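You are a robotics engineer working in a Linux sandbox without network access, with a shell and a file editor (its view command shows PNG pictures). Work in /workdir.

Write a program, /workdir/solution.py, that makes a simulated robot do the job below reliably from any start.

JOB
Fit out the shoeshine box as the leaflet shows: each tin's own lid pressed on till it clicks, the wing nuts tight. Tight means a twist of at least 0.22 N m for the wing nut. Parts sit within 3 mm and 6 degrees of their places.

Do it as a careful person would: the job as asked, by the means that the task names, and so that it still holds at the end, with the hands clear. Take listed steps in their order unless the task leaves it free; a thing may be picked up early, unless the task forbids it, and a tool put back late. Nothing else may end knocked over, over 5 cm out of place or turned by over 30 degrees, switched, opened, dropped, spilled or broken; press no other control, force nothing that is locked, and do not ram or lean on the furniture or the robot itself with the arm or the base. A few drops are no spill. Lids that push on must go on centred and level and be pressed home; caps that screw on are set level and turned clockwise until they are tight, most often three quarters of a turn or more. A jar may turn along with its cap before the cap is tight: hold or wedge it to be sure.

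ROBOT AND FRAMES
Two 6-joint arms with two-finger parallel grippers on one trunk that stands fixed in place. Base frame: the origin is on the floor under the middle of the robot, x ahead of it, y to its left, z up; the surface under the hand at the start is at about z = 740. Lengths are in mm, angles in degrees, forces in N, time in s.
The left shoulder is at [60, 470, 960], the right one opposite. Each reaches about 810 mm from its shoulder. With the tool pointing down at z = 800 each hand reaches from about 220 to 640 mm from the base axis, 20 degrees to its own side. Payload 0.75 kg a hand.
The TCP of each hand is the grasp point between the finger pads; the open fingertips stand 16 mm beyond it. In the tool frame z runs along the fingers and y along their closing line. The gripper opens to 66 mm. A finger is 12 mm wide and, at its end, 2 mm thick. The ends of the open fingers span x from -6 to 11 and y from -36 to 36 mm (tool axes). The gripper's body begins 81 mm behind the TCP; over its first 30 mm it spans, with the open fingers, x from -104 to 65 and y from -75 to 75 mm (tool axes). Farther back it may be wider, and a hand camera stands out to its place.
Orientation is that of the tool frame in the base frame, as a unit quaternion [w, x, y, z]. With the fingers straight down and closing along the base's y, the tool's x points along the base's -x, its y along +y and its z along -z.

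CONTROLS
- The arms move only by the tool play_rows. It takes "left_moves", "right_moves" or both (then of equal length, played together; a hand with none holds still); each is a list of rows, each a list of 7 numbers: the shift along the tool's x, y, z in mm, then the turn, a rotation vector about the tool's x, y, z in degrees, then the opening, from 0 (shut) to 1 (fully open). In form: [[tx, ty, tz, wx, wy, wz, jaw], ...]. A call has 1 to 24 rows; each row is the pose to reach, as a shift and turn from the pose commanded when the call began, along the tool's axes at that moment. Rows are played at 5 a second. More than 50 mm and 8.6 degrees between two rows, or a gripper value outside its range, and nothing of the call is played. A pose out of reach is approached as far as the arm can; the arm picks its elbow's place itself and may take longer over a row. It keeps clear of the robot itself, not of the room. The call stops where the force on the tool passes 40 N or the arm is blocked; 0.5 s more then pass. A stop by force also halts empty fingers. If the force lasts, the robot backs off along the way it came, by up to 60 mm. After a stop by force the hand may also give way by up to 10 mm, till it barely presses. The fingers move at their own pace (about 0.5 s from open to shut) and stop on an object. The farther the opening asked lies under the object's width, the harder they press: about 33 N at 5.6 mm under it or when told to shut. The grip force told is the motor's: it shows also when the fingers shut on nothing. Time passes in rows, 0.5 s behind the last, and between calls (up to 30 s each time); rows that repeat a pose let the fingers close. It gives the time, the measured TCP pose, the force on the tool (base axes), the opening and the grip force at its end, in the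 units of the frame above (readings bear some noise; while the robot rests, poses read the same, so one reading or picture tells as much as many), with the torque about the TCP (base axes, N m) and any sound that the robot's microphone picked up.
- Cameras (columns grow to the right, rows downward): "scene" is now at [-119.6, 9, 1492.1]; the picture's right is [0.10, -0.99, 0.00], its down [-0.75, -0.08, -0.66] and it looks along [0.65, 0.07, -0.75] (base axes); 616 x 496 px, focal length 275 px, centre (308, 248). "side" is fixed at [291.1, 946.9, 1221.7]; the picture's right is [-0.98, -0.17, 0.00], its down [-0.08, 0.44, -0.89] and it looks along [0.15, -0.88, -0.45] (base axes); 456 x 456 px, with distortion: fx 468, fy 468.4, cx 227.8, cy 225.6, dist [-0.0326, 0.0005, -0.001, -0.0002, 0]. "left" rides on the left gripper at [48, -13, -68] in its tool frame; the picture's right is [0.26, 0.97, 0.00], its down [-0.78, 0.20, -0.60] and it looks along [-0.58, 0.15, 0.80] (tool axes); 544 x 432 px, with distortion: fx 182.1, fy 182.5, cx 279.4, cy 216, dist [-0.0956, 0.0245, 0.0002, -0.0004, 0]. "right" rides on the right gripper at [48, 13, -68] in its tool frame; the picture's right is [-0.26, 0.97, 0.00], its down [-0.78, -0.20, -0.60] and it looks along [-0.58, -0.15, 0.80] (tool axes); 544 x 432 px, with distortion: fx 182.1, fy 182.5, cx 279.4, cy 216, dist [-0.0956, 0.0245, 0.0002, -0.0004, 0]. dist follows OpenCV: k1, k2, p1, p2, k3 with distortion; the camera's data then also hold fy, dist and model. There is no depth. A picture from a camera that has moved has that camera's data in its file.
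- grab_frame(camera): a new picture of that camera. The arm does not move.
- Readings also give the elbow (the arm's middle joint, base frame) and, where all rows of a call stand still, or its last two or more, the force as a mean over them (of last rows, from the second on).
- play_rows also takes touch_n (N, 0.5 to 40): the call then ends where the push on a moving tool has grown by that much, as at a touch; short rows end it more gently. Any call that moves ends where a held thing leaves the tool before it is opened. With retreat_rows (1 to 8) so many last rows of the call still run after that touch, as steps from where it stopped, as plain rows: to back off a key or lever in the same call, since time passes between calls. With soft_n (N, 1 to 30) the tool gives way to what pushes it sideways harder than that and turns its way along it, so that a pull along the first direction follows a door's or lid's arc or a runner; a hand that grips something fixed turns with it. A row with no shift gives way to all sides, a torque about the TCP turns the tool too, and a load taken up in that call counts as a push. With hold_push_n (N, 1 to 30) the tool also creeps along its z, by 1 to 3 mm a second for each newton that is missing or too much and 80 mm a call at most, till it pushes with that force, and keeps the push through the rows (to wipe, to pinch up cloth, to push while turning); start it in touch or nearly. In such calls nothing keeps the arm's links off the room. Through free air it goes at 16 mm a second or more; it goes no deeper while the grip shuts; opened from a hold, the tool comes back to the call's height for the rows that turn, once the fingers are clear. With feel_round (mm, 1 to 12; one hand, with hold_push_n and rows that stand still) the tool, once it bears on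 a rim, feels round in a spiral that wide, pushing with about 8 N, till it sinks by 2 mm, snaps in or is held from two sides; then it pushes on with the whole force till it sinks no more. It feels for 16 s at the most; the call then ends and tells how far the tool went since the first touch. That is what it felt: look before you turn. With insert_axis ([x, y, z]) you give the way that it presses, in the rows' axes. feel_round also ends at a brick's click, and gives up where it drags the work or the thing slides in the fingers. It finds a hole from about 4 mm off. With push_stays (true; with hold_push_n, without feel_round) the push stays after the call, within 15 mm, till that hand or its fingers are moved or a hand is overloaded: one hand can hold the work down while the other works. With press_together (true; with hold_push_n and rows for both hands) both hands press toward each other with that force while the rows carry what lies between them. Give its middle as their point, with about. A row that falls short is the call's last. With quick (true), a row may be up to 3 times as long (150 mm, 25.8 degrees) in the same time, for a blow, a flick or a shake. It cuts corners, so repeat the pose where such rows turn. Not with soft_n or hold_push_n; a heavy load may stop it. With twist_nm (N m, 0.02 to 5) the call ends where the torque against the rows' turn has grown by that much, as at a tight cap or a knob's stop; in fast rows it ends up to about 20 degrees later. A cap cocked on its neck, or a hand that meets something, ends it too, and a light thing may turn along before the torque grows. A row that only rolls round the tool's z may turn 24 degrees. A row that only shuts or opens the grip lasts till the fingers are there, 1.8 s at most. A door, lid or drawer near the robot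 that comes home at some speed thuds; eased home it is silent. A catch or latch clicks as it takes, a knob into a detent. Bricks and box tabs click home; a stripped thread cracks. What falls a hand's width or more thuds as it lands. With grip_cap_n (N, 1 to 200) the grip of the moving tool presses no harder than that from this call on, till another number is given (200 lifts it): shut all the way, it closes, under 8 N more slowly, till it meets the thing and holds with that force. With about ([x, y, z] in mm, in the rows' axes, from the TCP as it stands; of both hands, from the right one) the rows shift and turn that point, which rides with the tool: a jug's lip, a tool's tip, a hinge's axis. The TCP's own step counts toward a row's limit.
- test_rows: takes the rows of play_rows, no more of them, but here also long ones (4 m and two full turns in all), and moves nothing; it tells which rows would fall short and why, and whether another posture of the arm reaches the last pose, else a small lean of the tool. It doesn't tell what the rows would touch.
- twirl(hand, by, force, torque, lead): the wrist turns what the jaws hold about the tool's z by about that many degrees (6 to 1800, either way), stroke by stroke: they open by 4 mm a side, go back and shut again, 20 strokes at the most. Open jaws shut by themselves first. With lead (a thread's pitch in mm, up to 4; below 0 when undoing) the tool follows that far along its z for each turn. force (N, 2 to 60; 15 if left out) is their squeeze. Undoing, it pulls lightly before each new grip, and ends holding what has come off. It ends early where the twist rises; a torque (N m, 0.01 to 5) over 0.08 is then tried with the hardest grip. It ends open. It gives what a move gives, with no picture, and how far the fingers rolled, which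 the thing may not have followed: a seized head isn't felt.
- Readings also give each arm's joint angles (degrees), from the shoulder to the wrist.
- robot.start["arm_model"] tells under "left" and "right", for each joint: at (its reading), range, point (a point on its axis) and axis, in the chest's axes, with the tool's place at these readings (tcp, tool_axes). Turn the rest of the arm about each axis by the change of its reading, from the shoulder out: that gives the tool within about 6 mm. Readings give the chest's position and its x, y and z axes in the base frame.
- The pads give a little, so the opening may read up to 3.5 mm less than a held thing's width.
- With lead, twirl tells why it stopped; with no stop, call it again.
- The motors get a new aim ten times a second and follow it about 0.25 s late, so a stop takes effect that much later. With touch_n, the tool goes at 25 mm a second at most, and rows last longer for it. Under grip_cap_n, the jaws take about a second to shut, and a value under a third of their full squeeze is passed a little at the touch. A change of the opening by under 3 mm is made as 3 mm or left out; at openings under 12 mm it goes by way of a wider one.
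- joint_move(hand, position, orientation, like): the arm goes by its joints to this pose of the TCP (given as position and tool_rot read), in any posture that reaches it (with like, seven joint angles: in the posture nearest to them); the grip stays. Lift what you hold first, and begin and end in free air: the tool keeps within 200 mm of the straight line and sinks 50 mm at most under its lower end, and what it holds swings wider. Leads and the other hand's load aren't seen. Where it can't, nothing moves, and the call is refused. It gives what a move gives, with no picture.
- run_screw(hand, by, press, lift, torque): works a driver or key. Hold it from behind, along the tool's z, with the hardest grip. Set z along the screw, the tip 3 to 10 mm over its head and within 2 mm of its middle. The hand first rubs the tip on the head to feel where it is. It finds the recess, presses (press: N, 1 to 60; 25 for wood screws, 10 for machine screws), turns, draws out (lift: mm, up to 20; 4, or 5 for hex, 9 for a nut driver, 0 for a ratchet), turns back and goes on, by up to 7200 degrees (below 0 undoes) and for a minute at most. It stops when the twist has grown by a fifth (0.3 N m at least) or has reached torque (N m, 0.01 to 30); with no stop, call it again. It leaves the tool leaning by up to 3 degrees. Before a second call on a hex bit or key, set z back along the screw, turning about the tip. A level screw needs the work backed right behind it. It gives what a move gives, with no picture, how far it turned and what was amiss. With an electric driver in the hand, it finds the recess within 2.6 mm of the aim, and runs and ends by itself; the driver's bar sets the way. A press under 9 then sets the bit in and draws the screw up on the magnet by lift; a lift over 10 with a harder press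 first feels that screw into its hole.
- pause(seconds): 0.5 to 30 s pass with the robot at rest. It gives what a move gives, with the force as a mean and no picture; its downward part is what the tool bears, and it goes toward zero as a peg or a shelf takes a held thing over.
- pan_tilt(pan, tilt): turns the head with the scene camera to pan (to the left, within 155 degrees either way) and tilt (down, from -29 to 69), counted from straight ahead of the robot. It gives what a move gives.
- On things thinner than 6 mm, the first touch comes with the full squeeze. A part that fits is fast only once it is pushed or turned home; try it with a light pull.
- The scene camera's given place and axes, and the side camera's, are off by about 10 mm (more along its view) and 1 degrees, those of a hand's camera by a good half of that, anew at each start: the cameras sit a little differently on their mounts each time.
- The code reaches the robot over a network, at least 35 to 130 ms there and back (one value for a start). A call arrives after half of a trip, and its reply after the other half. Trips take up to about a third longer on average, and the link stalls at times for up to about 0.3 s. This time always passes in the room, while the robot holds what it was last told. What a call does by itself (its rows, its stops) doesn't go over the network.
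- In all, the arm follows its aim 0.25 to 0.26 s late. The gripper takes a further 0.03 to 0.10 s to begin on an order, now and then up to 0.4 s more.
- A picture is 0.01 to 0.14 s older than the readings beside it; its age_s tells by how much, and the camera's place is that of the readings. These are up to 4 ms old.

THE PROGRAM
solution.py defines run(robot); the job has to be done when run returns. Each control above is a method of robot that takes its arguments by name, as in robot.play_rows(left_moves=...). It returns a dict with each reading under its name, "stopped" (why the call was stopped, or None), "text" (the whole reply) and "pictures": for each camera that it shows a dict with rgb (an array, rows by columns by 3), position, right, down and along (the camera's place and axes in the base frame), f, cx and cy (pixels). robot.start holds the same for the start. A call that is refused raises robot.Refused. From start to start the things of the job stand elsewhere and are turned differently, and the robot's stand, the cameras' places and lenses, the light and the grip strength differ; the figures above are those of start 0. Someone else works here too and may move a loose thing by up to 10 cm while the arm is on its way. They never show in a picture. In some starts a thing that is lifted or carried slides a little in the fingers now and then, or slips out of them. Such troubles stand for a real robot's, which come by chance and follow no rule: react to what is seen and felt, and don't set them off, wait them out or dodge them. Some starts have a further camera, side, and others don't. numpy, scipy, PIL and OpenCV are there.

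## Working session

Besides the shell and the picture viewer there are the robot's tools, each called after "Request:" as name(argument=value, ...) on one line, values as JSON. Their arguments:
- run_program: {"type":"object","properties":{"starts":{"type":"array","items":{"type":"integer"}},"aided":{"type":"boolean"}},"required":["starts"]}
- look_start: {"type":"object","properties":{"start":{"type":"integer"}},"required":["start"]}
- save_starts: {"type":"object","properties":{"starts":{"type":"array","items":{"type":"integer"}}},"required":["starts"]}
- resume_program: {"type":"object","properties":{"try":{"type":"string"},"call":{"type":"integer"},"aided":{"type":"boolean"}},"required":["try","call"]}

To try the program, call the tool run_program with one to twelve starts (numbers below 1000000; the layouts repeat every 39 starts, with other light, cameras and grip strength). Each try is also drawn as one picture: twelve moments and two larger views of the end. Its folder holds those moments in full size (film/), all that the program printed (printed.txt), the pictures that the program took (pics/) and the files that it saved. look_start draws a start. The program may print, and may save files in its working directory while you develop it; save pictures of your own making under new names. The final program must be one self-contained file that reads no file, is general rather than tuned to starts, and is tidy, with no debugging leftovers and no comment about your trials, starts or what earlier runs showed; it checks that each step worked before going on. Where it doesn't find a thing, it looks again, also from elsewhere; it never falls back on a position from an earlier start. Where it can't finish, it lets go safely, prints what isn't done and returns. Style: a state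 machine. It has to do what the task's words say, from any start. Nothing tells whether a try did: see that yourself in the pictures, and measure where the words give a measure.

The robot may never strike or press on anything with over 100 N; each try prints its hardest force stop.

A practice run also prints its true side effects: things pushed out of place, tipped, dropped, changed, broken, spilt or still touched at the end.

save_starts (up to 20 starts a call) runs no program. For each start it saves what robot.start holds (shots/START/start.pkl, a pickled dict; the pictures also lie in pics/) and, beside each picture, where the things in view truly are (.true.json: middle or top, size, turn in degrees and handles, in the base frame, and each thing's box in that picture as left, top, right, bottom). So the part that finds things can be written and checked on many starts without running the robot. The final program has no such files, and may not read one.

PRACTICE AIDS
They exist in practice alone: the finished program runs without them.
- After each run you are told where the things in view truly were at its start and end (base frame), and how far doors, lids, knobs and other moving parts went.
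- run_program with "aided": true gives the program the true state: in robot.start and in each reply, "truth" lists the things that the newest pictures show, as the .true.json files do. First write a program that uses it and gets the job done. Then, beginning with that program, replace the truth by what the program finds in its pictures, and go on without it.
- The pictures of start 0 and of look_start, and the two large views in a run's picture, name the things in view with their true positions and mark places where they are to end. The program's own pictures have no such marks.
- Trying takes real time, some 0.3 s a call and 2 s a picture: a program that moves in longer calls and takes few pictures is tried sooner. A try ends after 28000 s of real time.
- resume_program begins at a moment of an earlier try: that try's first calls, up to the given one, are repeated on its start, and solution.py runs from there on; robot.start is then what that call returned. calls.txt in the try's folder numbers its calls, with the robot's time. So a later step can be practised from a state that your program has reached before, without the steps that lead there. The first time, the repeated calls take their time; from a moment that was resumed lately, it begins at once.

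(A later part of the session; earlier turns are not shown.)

Request:
run_program(starts=[258,259,260,261,262,263,264,265,266,267,268,269], aided=true)

```text
start 258: the program ran to its end; ended at 1540 s after 995 calls; force stops 1, the hardest at 40 N; side effects: none; picture: runs/066_start258/film.png
truly, at the start (base frame, mm): shoeshine box middle [569.0, -9.0, 815.0], turned 74.0 degrees; long divider middle [532.0, -226.0, 764.0], turned 2.0 degrees; short divider middle [533.0, -268.0, 764.0], turned 2.0 degrees; short divider middle [534.0, -310.0, 764.0], turned 2.0 degrees; small black polish tin middle [456.0, 335.0, 751.0], turned -35.0 degrees; small brown polish tin middle [569.0, 424.0, 751.0], turned 48.0 degrees; small neutral polish tin middle [340.0, 218.0, 751.0], turned -162.0 degrees; blue-capped bottle middle [522.0, 252.0, 784.0], turned -60.0 degrees; red-capped bottle middle [570.0, 336.0, 784.0], turned -103.0 degrees; round dauber middle [695.0, -313.0, 782.0], turned -115.0 degrees; round dauber middle [564.0, -480.0, 782.0], turned -54.0 degrees; footrest bar middle [377.0, -17.0, 748.0], turned -88.0 degrees; rubber-topped foot pad middle [491.0, -386.0, 760.0], turned -1.0 degrees; black tin lid middle [331.0, 358.0, 745.0], turned 126.0 degrees; brown tin lid middle [404.0, 548.0, 745.0], turned 75.0 degrees; neutral tin lid middle [693.0, 286.0, 745.0], turned -173.0 degrees
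truly, at the end (base frame, mm): shoeshine box middle [429.0, 23.0, 815.0], turned 99.0 degrees; long divider middle [429.0, 24.0, 770.0], turned 99.0 degrees; short divider middle [422.0, 70.0, 770.0], turned 9.0 degrees; short divider middle [437.0, -23.0, 770.0], turned 9.0 degrees; small black polish tin middle [482.0, -65.0, 756.0], turned -94.0 degrees; small brown polish tin middle [467.0, 29.0, 756.0], turned 28.0 degrees; small neutral polish tin middle [452.0, 123.0, 756.0], turned 0.0 degrees; blue-capped bottle middle [405.0, -76.0, 789.0], turned -125.0 degrees; red-capped bottle middle [376.0, 111.0, 789.0], turned 77.0 degrees; round dauber middle [394.0, -3.0, 787.0], turned -31.0 degrees; round dauber middle [387.0, 38.0, 787.0], turned 6.0 degrees; footrest bar middle [428.0, 23.0, 870.0], turned -81.0 degrees; rubber-topped foot pad middle [429.0, 23.0, 878.0], turned -81.0 degrees; black tin lid middle [482.0, -65.0, 764.0], turned 42.0 degrees; brown tin lid middle [467.0, 29.0, 764.0], turned 159.0 degrees; neutral tin lid middle [452.0, 123.0, 764.0], turned -101.0 degrees
[995] the box is fitted out
[995] calls 996 real 1793 cpu 183

start 259: the program ran to its end; ended at 1467 s after 952 calls; force stops 0; side effects: none; picture: runs/066_start259/film.png
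truly, at the start (base frame, mm): shoeshine box middle [562.0, -10.0, 815.0], turned 108.0 degrees; long divider middle [505.0, -220.0, 764.0], turned 0.0 degrees; short divider middle [505.0, -262.0, 764.0], turned 0.0 degrees; short divider middle [505.0, -304.0, 764.0], turned 0.0 degrees; small black polish tin middle [570.0, 380.0, 751.0], turned -69.0 degrees; small brown polish tin middle [472.0, 343.0, 751.0], turned -139.0 degrees; small neutral polish tin middle [441.0, 228.0, 751.0], turned -110.0 degrees; blue-capped bottle middle [544.0, 208.0, 784.0], turned 63.0 degrees; red-capped bottle middle [687.0, 356.0, 784.0], turned -90.0 degrees; round dauber middle [548.0, -496.0, 782.0], turned -120.0 degrees; round dauber middle [687.0, -298.0, 782.0], turned 128.0 degrees; footrest bar middle [324.0, -17.0, 748.0], turned -88.0 degrees; rubber-topped foot pad middle [448.0, -382.0, 760.0], turned 0.0 degrees; black tin lid middle [402.0, 495.0, 745.0], turned 122.0 degrees; brown tin lid middle [330.0, 212.0, 745.0], turned 168.0 degrees; neutral tin lid middle [355.0, 353.0, 745.0], turned -67.0 degrees
truly, at the end (base frame, mm): shoeshine box middle [417.0, 13.0, 815.0], turned 94.0 degrees; long divider middle [417.0, 13.0, 770.0], turned 94.0 degrees; short divider middle [414.0, 60.0, 770.0], turned 4.0 degrees; short divider middle [420.0, -34.0, 770.0], turned -176.0 degrees; small black polish tin middle [462.0, -80.0, 756.0], turned -130.0 degrees; small brown polish tin middle [456.0, 15.0, 756.0], turned 175.0 degrees; small neutral polish tin middle [449.0, 110.0, 756.0], turned -156.0 degrees; blue-capped bottle middle [384.0, -85.0, 789.0], turned 2.0 degrees; red-capped bottle middle [371.0, 105.0, 789.0], turned -89.0 degrees; round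 dauber middle [377.0, 31.0, 787.0], turned -66.0 degrees; round dauber middle [380.0, -10.0, 787.0], turned -153.0 degrees; footrest bar middle [417.0, 13.0, 870.0], turned 94.0 degrees; rubber-topped foot pad middle [417.0, 13.0, 878.0], turned -86.0 degrees; black tin lid middle [462.0, -80.0, 764.0], turned 17.0 degrees; brown tin lid middle [456.0, 15.0, 764.0], turned 163.0 degrees; neutral tin lid middle [449.0, 110.0, 764.0], turned -84.0 degrees
[59] PICK: a move was cut short: stopped in row 6 (right hand): the held thing left the tool; the commanded pose is now the measured one
[952] the box is fitted out
[952] calls 953 real 1660 cpu 159

start 260: the program ran to its end; ended at 1446 s after 950 calls; force stops 0; side effects: none; picture: runs/066_start260/film.png
truly, at the start (base frame, mm): shoeshine box middle [505.0, -20.0, 815.0], turned -90.0 degrees; long divider middle [488.0, -216.0, 764.0], turned -3.0 degrees; short divider middle [486.0, -258.0, 764.0], turned -3.0 degrees; short divider middle [484.0, -300.0, 764.0], turned -3.0 degrees; small black polish tin middle [362.0, 327.0, 751.0], turned 13.0 degrees; small brown polish tin middle [686.0, 282.0, 751.0], turned -127.0 degrees; small neutral polish tin middle [645.0, 201.0, 751.0], turned -90.0 degrees; blue-capped bottle middle [463.0, 307.0, 784.0], turned -1.0 degrees; red-capped bottle middle [576.0, 256.0, 784.0], turned -14.0 degrees; round dauber middle [687.0, -416.0, 782.0], turned -133.0 degrees; round dauber middle [317.0, -430.0, 782.0], turned -131.0 degrees; footrest bar middle [365.0, 5.0, 748.0], turned -87.0 degrees; rubber-topped foot pad middle [458.0, -391.0, 760.0], turned 4.0 degrees; black tin lid middle [474.0, 222.0, 745.0], turned 53.0 degrees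; brown tin lid middle [368.0, 221.0, 745.0], turned -93.0 degrees; neutral tin lid middle [655.0, 422.0, 745.0], turned -89.0 degrees
truly, at the end (base frame, mm): shoeshine box middle [424.0, 26.0, 815.0], turned -83.0 degrees; long divider middle [423.0, 27.0, 770.0], turned 97.0 degrees; short divider middle [418.0, 73.0, 770.0], turned 7.0 degrees; short divider middle [430.0, -21.0, 770.0], turned 7.0 degrees; small black polish tin middle [374.0, 116.0, 756.0], turned -149.0 degrees; small brown polish tin middle [385.0, 21.0, 756.0], turned -97.0 degrees; small neutral polish tin middle [398.0, -74.0, 756.0], turned -114.0 degrees; blue-capped bottle middle [450.0, 127.0, 789.0], turned -86.0 degrees; red-capped bottle middle [475.0, -64.0, 789.0], turned -79.0 degrees; round dauber middle [465.0, 10.0, 787.0], turned -87.0 degrees; round dauber middle [460.0, 52.0, 787.0], turned -143.0 degrees; footrest bar middle [424.0, 27.0, 870.0], turned 97.0 degrees; rubber-topped foot pad middle [424.0, 27.0, 878.0], turned -83.0 degrees; black tin lid middle [374.0, 116.0, 764.0], turned -138.0 degrees; brown tin lid middle [385.0, 21.0, 764.0], turned 125.0 degrees; neutral tin lid middle [398.0, -74.0, 764.0], turned -110.0 degrees
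[950] the box is fitted out
[950] calls 951 real 1649 cpu 133

start 261: the program ran to its end; ended at 2019 s after 1319 calls; force stops 0; side effects: none; picture: runs/066_start261/film.png
truly, at the start (base frame, mm): shoeshine box middle [528.0, -31.0, 815.0], turned -90.0 degrees; long divider middle [447.0, -236.0, 764.0], turned 1.0 degrees; short divider middle [448.0, -278.0, 764.0], turned 1.0 degrees; short divider middle [449.0, -320.0, 764.0], turned 1.0 degrees; small black polish tin middle [561.0, 366.0, 751.0], turned 80.0 degrees; small brown polish tin middle [326.0, 201.0, 751.0], turned 129.0 degrees; small neutral polish tin middle [464.0, 189.0, 751.0], turned 76.0 degrees; blue-capped bottle middle [435.0, 343.0, 784.0], turned -93.0 degrees; red-capped bottle middle [542.0, 245.0, 784.0], turned 95.0 degrees; round dauber middle [288.0, -505.0, 782.0], turned -177.0 degrees; round dauber middle [719.0, -250.0, 782.0], turned 121.0 degrees; footrest bar middle [319.0, -23.0, 748.0], turned -94.0 degrees; rubber-topped foot pad middle [653.0, -396.0, 753.0], turned 80.0 degrees; black tin lid middle [398.0, 428.0, 745.0], turned -130.0 degrees; brown tin lid middle [609.0, 181.0, 745.0], turned 84.0 degrees; neutral tin lid middle [302.0, 348.0, 745.0], turned 159.0 degrees
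truly, at the end (base frame, mm): shoeshine box middle [473.0, -2.0, 815.0], turned -86.0 degrees; long divider middle [473.0, -1.0, 770.0], turned 94.0 degrees; short divider middle [470.0, 45.0, 770.0], turned -176.0 degrees; short divider middle [477.0, -49.0, 770.0], turned -176.0 degrees; small black polish tin middle [427.0, 90.0, 756.0], turned -120.0 degrees; small brown polish tin middle [434.0, -5.0, 756.0], turned 78.0 degrees; small neutral polish tin middle [441.0, -100.0, 756.0], turned 160.0 degrees; blue-capped bottle middle [505.0, 97.0, 789.0], turned 86.0 degrees; red-capped bottle middle [520.0, -93.0, 789.0], turned 169.0 degrees; round dauber middle [513.0, -19.0, 787.0], turned -179.0 degrees; round dauber middle [510.0, 22.0, 787.0], turned 131.0 degrees; footrest bar middle [473.0, -1.0, 870.0], turned -86.0 degrees; rubber-topped foot pad middle [653.0, -396.0, 753.0], turned 80.0 degrees; black tin lid middle [427.0, 90.0, 764.0], turned -166.0 degrees; brown tin lid middle [434.0, -5.0, 764.0], turned 56.0 degrees; neutral tin lid middle [441.0, -100.0, 764.0], turned 103.0 degrees
[1319] not done: nut, pad
[1319] calls 1320 real 2221 cpu 315

start 262: the program ran to its end; ended at 1447 s after 974 calls; force stops 0; side effects: none; picture: runs/066_start262/film.png
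truly, at the start (base frame, mm): shoeshine box middle [510.0, 42.0, 815.0], turned -125.0 degrees; long divider middle [455.0, -170.0, 764.0], turned 0.0 degrees; short divider middle [455.0, -212.0, 764.0], turned 0.0 degrees; short divider middle [455.0, -254.0, 764.0], turned 0.0 degrees; small black polish tin middle [486.0, 389.0, 751.0], turned -42.0 degrees; small brown polish tin middle [564.0, 505.0, 751.0], turned 77.0 degrees; small neutral polish tin middle [536.0, 289.0, 751.0], turned -38.0 degrees; blue-capped bottle middle [451.0, 259.0, 784.0], turned -123.0 degrees; red-capped bottle middle [617.0, 266.0, 784.0], turned -29.0 degrees; round dauber middle [683.0, -279.0, 782.0], turned -176.0 degrees; round dauber middle [396.0, -431.0, 782.0], turned 94.0 degrees; footrest bar middle [292.0, 54.0, 748.0], turned -93.0 degrees; rubber-topped foot pad middle [395.0, -350.0, 760.0], turned 0.0 degrees; black tin lid middle [400.0, 498.0, 745.0], turned 15.0 degrees; brown tin lid middle [359.0, 342.0, 745.0], turned 166.0 degrees; neutral tin lid middle [319.0, 422.0, 745.0], turned -179.0 degrees
truly, at the end (base frame, mm): shoeshine box middle [460.0, 55.0, 815.0], turned -92.0 degrees; long divider middle [460.0, 55.0, 770.0], turned 88.0 degrees; short divider middle [462.0, 102.0, 770.0], turned 177.0 degrees; short divider middle [457.0, 7.0, 770.0], turned 178.0 degrees; small black polish tin middle [424.0, 150.0, 756.0], turned 158.0 degrees; small brown polish tin middle [421.0, 57.0, 756.0], turned 40.0 degrees; small neutral polish tin middle [418.0, -38.0, 756.0], turned 43.0 degrees; blue-capped bottle middle [502.0, 147.0, 789.0], turned -146.0 degrees; red-capped bottle middle [495.0, -43.0, 789.0], turned -102.0 degrees; round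 dauber middle [499.0, 74.0, 787.0], turned -174.0 degrees; round dauber middle [498.0, 32.0, 787.0], turned 82.0 degrees; footrest bar middle [460.0, 54.0, 870.0], turned -92.0 degrees; rubber-topped foot pad middle [460.0, 54.0, 878.0], turned -92.0 degrees; black tin lid middle [424.0, 150.0, 764.0], turned -26.0 degrees; brown tin lid middle [421.0, 57.0, 764.0], turned -21.0 degrees; neutral tin lid middle [418.0, -38.0, 764.0], turned 58.0 degrees
[974] the box is fitted out
[974] calls 975 real 1640 cpu 130

start 263: the program ran to its end; ended at 1515 s after 963 calls; force stops 1, the hardest at 40 N; side effects: none; picture: runs/066_start263/film.png
truly, at the start (base frame, mm): shoeshine box middle [447.0, 59.0, 815.0], turned -88.0 degrees; long divider middle [455.0, -170.0, 764.0], turned 0.0 degrees; short divider middle [455.0, -212.0, 764.0], turned 0.0 degrees; short divider middle [455.0, -254.0, 764.0], turned 0.0 degrees; small black polish tin middle [419.0, 386.0, 751.0], turned -76.0 degrees; small brown polish tin middle [510.0, 397.0, 751.0], turned -14.0 degrees; small neutral polish tin middle [436.0, 295.0, 751.0], turned -165.0 degrees; blue-capped bottle middle [669.0, 321.0, 784.0], turned -118.0 degrees; red-capped bottle middle [586.0, 341.0, 784.0], turned -6.0 degrees; round dauber middle [676.0, -261.0, 782.0], turned 114.0 degrees; round dauber middle [586.0, 8.0, 782.0], turned -12.0 degrees; footrest bar middle [293.0, 31.0, 748.0], turned -84.0 degrees; rubber-topped foot pad middle [371.0, -445.0, 753.0], turned 11.0 degrees; black tin lid middle [618.0, 443.0, 745.0], turned -43.0 degrees; brown tin lid middle [614.0, 149.0, 745.0], turned -53.0 degrees; neutral tin lid middle [310.0, 425.0, 745.0], turned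 -59.0 degrees
truly, at the end (base frame, mm): shoeshine box middle [460.0, 60.0, 815.0], turned -91.0 degrees; long divider middle [460.0, 60.0, 770.0], turned 89.0 degrees; short divider middle [461.0, 108.0, 770.0], turned -1.0 degrees; short divider middle [458.0, 13.0, 770.0], turned 179.0 degrees; small black polish tin middle [422.0, 155.0, 756.0], turned 128.0 degrees; small brown polish tin middle [419.0, 62.0, 756.0], turned -52.0 degrees; small neutral polish tin middle [418.0, -35.0, 756.0], turned -66.0 degrees; blue-capped bottle middle [499.0, 155.0, 789.0], turned -104.0 degrees; red-capped bottle middle [497.0, -35.0, 789.0], turned -82.0 degrees; round dauber middle [498.0, 39.0, 787.0], turned 158.0 degrees; round dauber middle [499.0, 81.0, 787.0], turned -13.0 degrees; footrest bar middle [460.0, 60.0, 870.0], turned 89.0 degrees; rubber-topped foot pad middle [460.0, 59.0, 878.0], turned -91.0 degrees; black tin lid middle [422.0, 155.0, 764.0], turned -34.0 degrees; brown tin lid middle [419.0, 62.0, 764.0], turned -23.0 degrees; neutral tin lid middle [418.0, -35.0, 764.0], turned -175.0 degrees
[492] CHECK: the dauber does not sit right
[963] the box is fitted out
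[963] calls 964 real 1707 cpu 154

start 264: the program ran to its end; ended at 1401 s after 936 calls; force stops 0; side effects: none; picture: runs/066_start264/film.png
truly, at the start (base frame, mm): shoeshine box middle [499.0, -32.0, 815.0], turned -89.0 degrees; long divider middle [508.0, -257.0, 764.0], turned 7.0 degrees; short divider middle [514.0, -298.0, 764.0], turned 7.0 degrees; short divider middle [519.0, -340.0, 764.0], turned 7.0 degrees; small black polish tin middle [626.0, 255.0, 751.0], turned 176.0 degrees; small brown polish tin middle [593.0, 383.0, 751.0], turned 59.0 degrees; small neutral polish tin middle [521.0, 209.0, 751.0], turned -11.0 degrees; blue-capped bottle middle [363.0, 356.0, 784.0], turned -156.0 degrees; red-capped bottle middle [469.0, 510.0, 784.0], turned -19.0 degrees; round dauber middle [602.0, -446.0, 782.0], turned -77.0 degrees; round dauber middle [379.0, -536.0, 782.0], turned -93.0 degrees; footrest bar middle [341.0, -49.0, 748.0], turned -95.0 degrees; rubber-topped foot pad middle [345.0, -437.0, 760.0], turned 1.0 degrees; black tin lid middle [310.0, 459.0, 745.0], turned -58.0 degrees; brown tin lid middle [394.0, 181.0, 745.0], turned 177.0 degrees; neutral tin lid middle [461.0, 334.0, 745.0], turned 17.0 degrees
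truly, at the end (base frame, mm): shoeshine box middle [420.0, 2.0, 815.0], turned -85.0 degrees; long divider middle [419.0, 2.0, 770.0], turned -85.0 degrees; short divider middle [416.0, 49.0, 770.0], turned -175.0 degrees; short divider middle [424.0, -45.0, 770.0], turned 5.0 degrees; small black polish tin middle [371.0, 93.0, 756.0], turned -94.0 degrees; small brown polish tin middle [381.0, -3.0, 756.0], turned 30.0 degrees; small neutral polish tin middle [389.0, -97.0, 756.0], turned 84.0 degrees; blue-capped bottle middle [449.0, 100.0, 789.0], turned 120.0 degrees; red-capped bottle middle [466.0, -91.0, 789.0], turned -113.0 degrees; round dauber middle [456.0, 26.0, 787.0], turned -61.0 degrees; round dauber middle [461.0, -15.0, 787.0], turned -96.0 degrees; footrest bar middle [420.0, 2.0, 870.0], turned 95.0 degrees; rubber-topped foot pad middle [420.0, 2.0, 878.0], turned -85.0 degrees; black tin lid middle [371.0, 93.0, 764.0], turned -101.0 degrees; brown tin lid middle [381.0, -3.0, 764.0], turned 112.0 degrees; neutral tin lid middle [389.0, -97.0, 764.0], turned -73.0 degrees
[936] the box is fitted out
[936] calls 937 real 1578 cpu 132

start 265: the program ran to its end; ended at 1589 s after 1017 calls; force stops 0; side effects: none; picture: runs/066_start265/film.png
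truly, at the start (base frame, mm): shoeshine box middle [559.0, 45.0, 815.0], turned -109.0 degrees; long divider middle [450.0, -179.0, 764.0], turned -1.0 degrees; short divider middle [450.0, -221.0, 764.0], turned -1.0 degrees; short divider middle [449.0, -263.0, 764.0], turned -1.0 degrees; small black polish tin middle [477.0, 394.0, 751.0], turned -94.0 degrees; small brown polish tin middle [509.0, 545.0, 751.0], turned 69.0 degrees; small neutral polish tin middle [614.0, 336.0, 751.0], turned -116.0 degrees; blue-capped bottle middle [294.0, 588.0, 784.0], turned -129.0 degrees; red-capped bottle middle [523.0, 291.0, 784.0], turned 9.0 degrees; round dauber middle [622.0, -273.0, 782.0], turned 17.0 degrees; round dauber middle [693.0, -177.0, 782.0], turned -135.0 degrees; footrest bar middle [305.0, 126.0, 748.0], turned -85.0 degrees; rubber-topped foot pad middle [263.0, -310.0, 753.0], turned 94.0 degrees; black tin lid middle [306.0, 344.0, 745.0], turned -179.0 degrees; brown tin lid middle [402.0, 284.0, 745.0], turned 1.0 degrees; neutral tin lid middle [600.0, 453.0, 745.0], turned 136.0 degrees
truly, at the end (base frame, mm): shoeshine box middle [437.0, 60.0, 815.0], turned -74.0 degrees; long divider middle [437.0, 60.0, 770.0], turned 106.0 degrees; short divider middle [424.0, 106.0, 770.0], turned 16.0 degrees; short divider middle [449.0, 15.0, 770.0], turned -164.0 degrees; small black polish tin middle [374.0, 140.0, 756.0], turned 137.0 degrees; small brown polish tin middle [398.0, 50.0, 756.0], turned 55.0 degrees; small neutral polish tin middle [425.0, -42.0, 756.0], turned 170.0 degrees; blue-capped bottle middle [448.0, 163.0, 789.0], turned 31.0 degrees; red-capped bottle middle [500.0, -21.0, 789.0], turned -65.0 degrees; round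 dauber middle [481.0, 51.0, 787.0], turned 23.0 degrees; round dauber middle [469.0, 91.0, 787.0], turned -100.0 degrees; footrest bar middle [437.0, 60.0, 870.0], turned 106.0 degrees; rubber-topped foot pad middle [437.0, 60.0, 878.0], turned 106.0 degrees; black tin lid middle [374.0, 140.0, 764.0], turned -5.0 degrees; brown tin lid middle [398.0, 50.0, 764.0], turned -62.0 degrees; neutral tin lid middle [425.0, -42.0, 764.0], turned 77.0 degrees
[484] SEARCH: a part is missing
[1017] the box is fitted out
[1017] calls 1018 real 1773 cpu 175

start 266: the program ran to its end; ended at 1452 s after 956 calls; force stops 0; side effects: none; picture: runs/066_start266/film.png
truly, at the start (base frame, mm): shoeshine box middle [561.0, 23.0, 815.0], turned -91.0 degrees; long divider middle [462.0, -227.0, 764.0], turned 3.0 degrees; short divider middle [464.0, -268.0, 764.0], turned 3.0 degrees; short divider middle [467.0, -310.0, 764.0], turned 3.0 degrees; small black polish tin middle [500.0, 408.0, 751.0], turned 123.0 degrees; small brown polish tin middle [511.0, 513.0, 751.0], turned -175.0 degrees; small neutral polish tin middle [642.0, 236.0, 751.0], turned 24.0 degrees; blue-capped bottle middle [531.0, 278.0, 784.0], turned 157.0 degrees; red-capped bottle middle [419.0, 170.0, 784.0], turned 88.0 degrees; round dauber middle [686.0, -94.0, 782.0], turned -58.0 degrees; round dauber middle [768.0, -228.0, 782.0], turned 137.0 degrees; footrest bar middle [355.0, 0.0, 748.0], turned -90.0 degrees; rubber-topped foot pad middle [598.0, -480.0, 752.0], turned -9.0 degrees; black tin lid middle [388.0, 525.0, 745.0], turned -23.0 degrees; brown tin lid middle [384.0, 374.0, 745.0], turned 152.0 degrees; neutral tin lid middle [633.0, 343.0,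 745.0], turned 165.0 degrees
truly, at the end (base frame, mm): shoeshine box middle [431.0, 17.0, 815.0], turned -87.0 degrees; long divider middle [431.0, 17.0, 770.0], turned 93.0 degrees; short divider middle [429.0, 65.0, 770.0], turned -177.0 degrees; short divider middle [434.0, -30.0, 770.0], turned -177.0 degrees; small black polish tin middle [387.0, 110.0, 756.0], turned -28.0 degrees; small brown polish tin middle [392.0, 15.0, 756.0], turned 158.0 degrees; small neutral polish tin middle [397.0, -81.0, 756.0], turned 39.0 degrees; blue-capped bottle middle [464.0, 115.0, 789.0], turned 66.0 degrees; red-capped bottle middle [476.0, -76.0, 789.0], turned 28.0 degrees; round dauber middle [469.0, 40.0, 787.0], turned -74.0 degrees; round dauber middle [471.0, -2.0, 787.0], turned 98.0 degrees; footrest bar middle [432.0, 18.0, 870.0], turned 93.0 degrees; rubber-topped foot pad middle [431.0, 17.0, 878.0], turned 93.0 degrees; black tin lid middle [387.0, 110.0, 764.0], turned -60.0 degrees; brown tin lid middle [392.0, 15.0, 764.0], turned -96.0 degrees; neutral tin lid middle [397.0, -81.0, 764.0], turned 178.0 degrees
[956] the box is fitted out
[956] calls 957 real 1633 cpu 142

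start 267: the program ran to its end; ended at 1664 s after 1034 calls; force stops 0; side effects: none; picture: runs/066_start267/film.png
truly, at the start (base frame, mm): shoeshine box middle [601.0, 76.0, 815.0], turned -92.0 degrees; long divider middle [433.0, -214.0, 764.0], turned 3.0 degrees; short divider middle [435.0, -256.0, 764.0], turned 3.0 degrees; short divider middle [437.0, -298.0, 764.0], turned 3.0 degrees; small black polish tin middle [349.0, 545.0, 751.0], turned -45.0 degrees; small brown polish tin middle [612.0, 340.0, 751.0], turned -74.0 degrees; small neutral polish tin middle [446.0, 380.0, 751.0], turned 0.0 degrees; blue-capped bottle middle [456.0, 525.0, 784.0], turned 94.0 degrees; red-capped bottle middle [358.0, 413.0, 784.0], turned -105.0 degrees; round dauber middle [572.0, -481.0, 782.0], turned -61.0 degrees; round dauber middle [627.0, -125.0, 782.0], turned 3.0 degrees; footrest bar middle [328.0, 27.0, 748.0], turned -90.0 degrees; rubber-topped foot pad middle [720.0, -361.0, 753.0], turned 112.0 degrees; black tin lid middle [711.0, 404.0, 745.0], turned -13.0 degrees; brown tin lid middle [433.0, 179.0, 745.0], turned 147.0 degrees; neutral tin lid middle [327.0, 261.0, 745.0], turned 122.0 degrees
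truly, at the end (base frame, mm): shoeshine box middle [422.0, 35.0, 815.0], turned -80.0 degrees; long divider middle [422.0, 36.0, 770.0], turned 100.0 degrees; short divider middle [414.0, 82.0, 770.0], turned -170.0 degrees; short divider middle [431.0, -10.0, 770.0], turned -170.0 degrees; small black polish tin middle [367.0, 122.0, 756.0], turned 160.0 degrees; small brown polish tin middle [384.0, 28.0, 756.0], turned -7.0 degrees; small neutral polish tin middle [401.0, -66.0, 756.0], turned -70.0 degrees; blue-capped bottle middle [444.0, 136.0, 789.0], turned 14.0 degrees; red-capped bottle middle [478.0, -52.0, 789.0], turned 171.0 degrees; round dauber middle [464.0, 21.0, 787.0], turned -41.0 degrees; round dauber middle [457.0, 63.0, 787.0], turned 12.0 degrees; footrest bar middle [423.0, 35.0, 870.0], turned -80.0 degrees; rubber-topped foot pad middle [724.0, -370.0, 753.0], turned 98.0 degrees; black tin lid middle [367.0, 122.0, 764.0], turned 42.0 degrees; brown tin lid middle [384.0, 28.0, 764.0], turned -17.0 degrees; neutral tin lid middle [401.0, -66.0, 764.0], turned -130.0 degrees
[999] SLIDE: the right arm can't reach there
[1027] SLIDE: no fingertip gets beside the foot pad
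[1033] SLIDE: no fingertip gets beside the foot pad
[1034] not done: pad
[1034] calls 1035 real 1835 cpu 234

start 268: the program ran to its end; ended at 1677 s after 1055 calls; force stops 0; side effects: none; picture: runs/066_start268/film.png
truly, at the start (base frame, mm): shoeshine box middle [505.0, 3.0, 815.0], turned -123.0 degrees; long divider middle [491.0, -216.0, 764.0], turned -2.0 degrees; short divider middle [489.0, -258.0, 764.0], turned -2.0 degrees; short divider middle [487.0, -300.0, 764.0], turned -2.0 degrees; small black polish tin middle [359.0, 392.0, 751.0], turned 0.0 degrees; small brown polish tin middle [612.0, 367.0, 751.0], turned -47.0 degrees; small neutral polish tin middle [508.0, 268.0, 751.0], turned -90.0 degrees; blue-capped bottle middle [412.0, 314.0, 784.0], turned -37.0 degrees; red-capped bottle middle [509.0, 391.0, 784.0], turned 74.0 degrees; round dauber middle [303.0, -509.0, 782.0], turned 62.0 degrees; round dauber middle [276.0, -205.0, 782.0], turned -84.0 degrees; footrest bar middle [293.0, 38.0, 748.0], turned -87.0 degrees; rubber-topped foot pad middle [639.0, -374.0, 752.0], turned 98.0 degrees; black tin lid middle [291.0, 497.0, 745.0], turned -108.0 degrees; brown tin lid middle [387.0, 233.0, 745.0], turned -2.0 degrees; neutral tin lid middle [409.0, 504.0, 745.0], turned -178.0 degrees
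truly, at the end (base frame, mm): shoeshine box middle [448.0, 23.0, 815.0], turned -87.0 degrees; long divider middle [447.0, 23.0, 770.0], turned 93.0 degrees; short divider middle [446.0, 70.0, 770.0], turned 3.0 degrees; short divider middle [449.0, -24.0, 770.0], turned -177.0 degrees; small black polish tin middle [405.0, 116.0, 756.0], turned -153.0 degrees; small brown polish tin middle [408.0, 22.0, 756.0], turned -44.0 degrees; small neutral polish tin middle [414.0, -75.0, 756.0], turned -165.0 degrees; blue-capped bottle middle [481.0, 120.0, 789.0], turned -25.0 degrees; red-capped bottle middle [490.0, -70.0, 789.0], turned -27.0 degrees; round dauber middle [488.0, 4.0, 787.0], turned 61.0 degrees; round dauber middle [486.0, 46.0, 787.0], turned -141.0 degrees; footrest bar middle [447.0, 23.0, 870.0], turned 93.0 degrees; rubber-topped foot pad middle [447.0, 23.0, 878.0], turned 93.0 degrees; black tin lid middle [405.0, 116.0, 764.0], turned 22.0 degrees; brown tin lid middle [408.0, 22.0, 764.0], turned 75.0 degrees; neutral tin lid middle [414.0, -75.0, 764.0], turned -125.0 degrees
[1055] the box is fitted out
[1055] calls 1056 real 1840 cpu 185

start 269: the program ran to its end; ended at 1517 s after 954 calls; force stops 0; side effects: none; picture: runs/066_start269/film.png
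truly, at the start (base frame, mm): shoeshine box middle [534.0, 30.0, 815.0], turned -86.0 degrees; long divider middle [521.0, -189.0, 764.0], turned 0.0 degrees; short divider middle [521.0, -231.0, 764.0], turned 0.0 degrees; short divider middle [521.0, -273.0, 764.0], turned 0.0 degrees; small black polish tin middle [401.0, 311.0, 751.0], turned 177.0 degrees; small brown polish tin middle [431.0, 544.0, 751.0], turned 151.0 degrees; small neutral polish tin middle [600.0, 282.0, 751.0], turned 109.0 degrees; blue-capped bottle middle [347.0, 547.0, 784.0], turned -132.0 degrees; red-capped bottle middle [481.0, 338.0, 784.0], turned 122.0 degrees; round dauber middle [533.0, -459.0, 782.0], turned 157.0 degrees; round dauber middle [350.0, -241.0, 782.0], turned -151.0 degrees; footrest bar middle [310.0, 46.0, 748.0], turned -91.0 degrees; rubber-topped foot pad middle [398.0, -433.0, 753.0], turned -5.0 degrees; black tin lid middle [272.0, 502.0, 745.0], turned -85.0 degrees; brown tin lid middle [301.0, 292.0, 745.0], turned -86.0 degrees; neutral tin lid middle [292.0, 404.0, 745.0], turned -70.0 degrees
truly, at the end (base frame, mm): shoeshine box middle [424.0, 47.0, 815.0], turned -80.0 degrees; long divider middle [424.0, 47.0, 770.0], turned 100.0 degrees; short divider middle [416.0, 94.0, 770.0], turned 10.0 degrees; short divider middle [432.0, 0.0, 770.0], turned 10.0 degrees; small black polish tin middle [368.0, 134.0, 756.0], turned -18.0 degrees; small brown polish tin middle [385.0, 41.0, 756.0], turned 92.0 degrees; small neutral polish tin middle [401.0, -53.0, 756.0], turned 79.0 degrees; blue-capped bottle middle [447.0, 147.0, 789.0], turned 149.0 degrees; red-capped bottle middle [478.0, -39.0, 789.0], turned 47.0 degrees; round dauber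 middle [466.0, 33.0, 787.0], turned 167.0 degrees; round dauber middle [459.0, 74.0, 787.0], turned -180.0 degrees; footrest bar middle [425.0, 46.0, 870.0], turned -80.0 degrees; rubber-topped foot pad middle [425.0, 46.0, 878.0], turned -80.0 degrees; black tin lid middle [368.0, 134.0, 764.0], turned -133.0 degrees; brown tin lid middle [385.0, 41.0, 764.0], turned 13.0 degrees; neutral tin lid middle [401.0, -53.0, 764.0], turned -167.0 degrees
[368] APPROACH: the brown lid is not where it was
[954] the box is fitted out
[954] calls 955 real 1884 cpu 291
```

```bash
cd /workdir; grep -v " look " runs/066_start261/trace.txt | cut -c1-170 | awk '/APPROACH footrest bar/{n++} n>=1' | tail -95
```

```text
== [866-866] t1398 cpu0 VERIFY -> SCREW (0.2 5.9 0.1) 
[958]    !! play_rows stopped in row 15 (left hand): the torque grew by the amount asked; the commanded pose is now the measured one ['stopped in row 15 (left hand): the 
[966]   tighten idle -0.04 from 0.04 to -0.48 in -9 deg True
[967]    !! play_rows stopped in row 1 (left hand): the held thing left the tool; the commanded pose is now the measured one ['stopped in row 1 (left hand): the held thin
== [866-970] t1551 cpu5 SCREW -> LOOK_OVER (470.7 139.9 878.6) 
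== [970-972] t1556 cpu0 LOOK_OVER -> PLAN 
== [972-972] t1556 cpu1 PLAN -> APPROACH wing nut at (493.1 -498.3 740.0) -> (305.0 -285.0 740.0) right cost 0.1 lean 5 drop 0
== [972-974] t1562 cpu0 APPROACH -> PICK 
== [974-983] t1570 cpu0 PICK -> SET_DOWN 
== [983-993] t1583 cpu0 SET_DOWN -> LOOK_OVER (305.7 -284.2 740.0) 
== [993-995] t1586 cpu0 LOOK_OVER -> PLAN 
== [995-995] t1586 cpu1 PLAN -> APPROACH wing nut at (305.7 -284.2 740.0) -> (305.0 -60.0 740.0) right cost 0.1 lean 5 drop 0
== [995-997] t1590 cpu0 APPROACH -> PICK 
== [997-1003] t1597 cpu0 PICK -> SET_DOWN 
== [1003-1012] t1606 cpu1 SET_DOWN -> LOOK_OVER (306.1 -59.6 740.0) 
== [1012-1014] t1612 cpu0 LOOK_OVER -> PLAN 
== [1014-1014] t1612 cpu1 PLAN -> APPROACH wing nut at (306.1 -59.6 740.0) -> (305.0 -285.0 740.0) right cost 0.1 lean 5 drop 0
== [1014-1016] t1618 cpu1 APPROACH -> PICK 
== [1016-1023] t1625 cpu0 PICK -> SET_DOWN 
== [1023-1032] t1634 cpu0 SET_DOWN -> LOOK_OVER (305.9 -283.1 740.0) 
== [1032-1034] t1638 cpu0 LOOK_OVER -> PLAN 
== [1034-1034] t1638 cpu1 PLAN -> APPROACH wing nut at (305.9 -283.1 740.0) -> (305.0 -60.0 740.0) right cost 0.1 lean 5 drop 0
== [1034-1036] t1642 cpu0 APPROACH -> PICK 
== [1036-1044] t1649 cpu0 PICK -> SET_DOWN 
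== [1044-1053] t1660 cpu1 SET_DOWN -> LOOK_OVER (307.5 -59.0 740.0) 
== [1053-1056] t1666 cpu0 LOOK_OVER -> PLAN 
== [1056-1056] t1666 cpu1 PLAN -> APPROACH wing nut at (307.5 -59.0 740.0) -> (305.0 -285.0 740.0) right cost 0.1 lean 5 drop 0
== [1056-1058] t1672 cpu0 APPROACH -> PICK 
== [1058-1064] t1679 cpu0 PICK -> SET_DOWN 
== [1064-1073] t1689 cpu1 SET_DOWN -> LOOK_OVER (305.0 -284.6 740.0) 
== [1073-1075] t1692 cpu0 LOOK_OVER -> PLAN 
== [1075-1075] t1692 cpu1 PLAN -> APPROACH wing nut at (305.0 -284.6 740.0) -> (305.0 -60.0 740.0) right cost 0.1 lean 5 drop 0
== [1075-1077] t1697 cpu0 APPROACH -> PICK 
== [1077-1083] t1703 cpu0 PICK -> SET_DOWN 
== [1083-1092] t1714 cpu1 SET_DOWN -> LOOK_OVER (306.8 -58.6 740.0) 
== [1092-1095] t1721 cpu0 LOOK_OVER -> PLAN 
== [1095-1095] t1721 cpu1 PLAN -> APPROACH wing nut at (306.8 -58.6 740.0) -> (305.0 -285.0 740.0) right cost 0.1 lean 5 drop 0
== [1095-1098] t1728 cpu0 APPROACH -> PICK 
== [1098-1106] t1736 cpu0 PICK -> SET_DOWN 
== [1106-1115] t1746 cpu0 SET_DOWN -> LOOK_OVER (304.5 -285.1 740.0) 
== [1115-1117] t1750 cpu0 LOOK_OVER -> PLAN 
== [1117-1117] t1750 cpu1 PLAN -> APPROACH wing nut at (304.5 -285.1 740.0) -> (305.0 -60.0 740.0) right cost 0.1 lean 5 drop 0
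== [1117-1119] t1754 cpu0 APPROACH -> PICK 
== [1119-1125] t1760 cpu0 PICK -> SET_DOWN 
== [1125-1134] t1769 cpu0 SET_DOWN -> LOOK_OVER (305.8 -58.2 740.0) 
== [1134-1136] t1774 cpu0 LOOK_OVER -> PLAN 
== [1136-1136] t1774 cpu1 PLAN -> APPROACH wing nut at (305.8 -58.2 740.0) -> (305.0 -285.0 740.0) right cost 0.1 lean 5 drop 0
== [1136-1138] t1781 cpu0 APPROACH -> PICK 
== [1138-1146] t1788 cpu0 PICK -> SET_DOWN 
== [1146-1155] t1798 cpu0 SET_DOWN -> LOOK_OVER (305.4 -283.0 740.0) 
== [1155-1157] t1802 cpu0 LOOK_OVER -> PLAN 
== [1157-1157] t1802 cpu1 PLAN -> APPROACH wing nut at (305.4 -283.0 740.0) -> (305.0 -60.0 740.0) right cost 0.1 lean 5 drop 0
== [1157-1159] t1806 cpu0 APPROACH -> PICK 
== [1159-1166] t1813 cpu0 PICK -> SET_DOWN 
== [1166-1175] t1823 cpu1 SET_DOWN -> LOOK_OVER (307.7 -55.6 740.0) 
== [1175-1178] t1830 cpu0 LOOK_OVER -> PLAN 
== [1178-1178] t1830 cpu1 PLAN -> APPROACH wing nut at (307.7 -55.6 740.0) -> (305.0 -285.0 740.0) right cost 0.1 lean 5 drop 0
== [1178-1181] t1837 cpu0 APPROACH -> PICK 
== [1181-1188] t1844 cpu0 PICK -> SET_DOWN 
== [1188-1197] t1853 cpu0 SET_DOWN -> LOOK_OVER (306.1 -286.0 740.0) 
== [1197-1199] t1856 cpu0 LOOK_OVER -> PLAN 
== [1199-1199] t1856 cpu1 PLAN -> APPROACH wing nut at (306.1 -286.0 740.0) -> (305.0 -60.0 740.0) right cost 0.1 lean 5 drop 0
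== [1199-1201] t1861 cpu0 APPROACH -> PICK 
== [1201-1207] t1867 cpu0 PICK -> SET_DOWN 
== [1207-1216] t1877 cpu1 SET_DOWN -> LOOK_OVER (307.3 -58.7 740.0) 
== [1216-1218] t1883 cpu1 LOOK_OVER -> PLAN 
== [1218-1218] t1883 cpu1 PLAN -> APPROACH wing nut at (307.3 -58.7 740.0) -> (305.0 -285.0 740.0) right cost 0.1 lean 5 drop 0
== [1218-1221] t1890 cpu0 APPROACH -> PICK 
== [1221-1227] t1896 cpu0 PICK -> SET_DOWN 
== [1227-1236] t1907 cpu0 SET_DOWN -> LOOK_OVER (305.0 -283.4 740.0) 
== [1236-1238] t1910 cpu0 LOOK_OVER -> PLAN 
== [1238-1238] t1910 cpu1 PLAN -> APPROACH wing nut at (305.0 -283.4 740.0) -> (305.0 -60.0 740.0) right cost 0.1 lean 5 drop 0
== [1238-1240] t1915 cpu0 APPROACH -> PICK 
== [1240-1247] t1922 cpu0 PICK -> SET_DOWN 
== [1247-1256] t1932 cpu0 SET_DOWN -> LOOK_OVER (306.1 -59.2 740.0) 
== [1256-1258] t1937 cpu0 LOOK_OVER -> PLAN 
== [1258-1258] t1937 cpu1 PLAN -> APPROACH wing nut at (306.1 -59.2 740.0) -> (305.0 -285.0 740.0) right cost 0.1 lean 5 drop 0
== [1258-1260] t1944 cpu0 APPROACH -> PICK 
== [1260-1268] t1952 cpu0 PICK -> SET_DOWN 
== [1268-1277] t1962 cpu0 SET_DOWN -> LOOK_OVER (304.6 -282.6 740.0) 
== [1277-1279] t1965 cpu0 LOOK_OVER -> PLAN 
== [1279-1279] t1965 cpu0 PLAN -> APPROACH wing nut at (304.6 -282.6 740.0) -> (305.0 -60.0 740.0) right cost 0.1 lean 5 drop 0
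== [1279-1281] t1969 cpu0 APPROACH -> PICK 
== [1281-1288] t1976 cpu0 PICK -> SET_DOWN 
== [1288-1297] t1986 cpu0 SET_DOWN -> LOOK_OVER (305.0 -60.8 740.0) 
== [1297-1300] t1992 cpu0 LOOK_OVER -> PLAN 
== [1300-1300] t1992 cpu1 PLAN -> APPROACH wing nut at (305.0 -60.8 740.0) -> (305.0 -285.0 740.0) right cost 0.1 lean 5 drop 0
== [1300-1302] t1998 cpu0 APPROACH -> PICK 
== [1302-1308] t2004 cpu0 PICK -> SET_DOWN 
== [1308-1317] t2016 cpu1 SET_DOWN -> LOOK_OVER (305.9 -285.0 740.0) 
== [1317-1319] t2019 cpu0 LOOK_OVER -> PLAN 
== [1319-1319] t2019 cpu0 PLAN -> FINISH 
>>> not done: nut, pad
== [1319-1319] t2019 cpu0 FINISH -> DONE 
>>> calls 1320 real 2221 cpu 315
```

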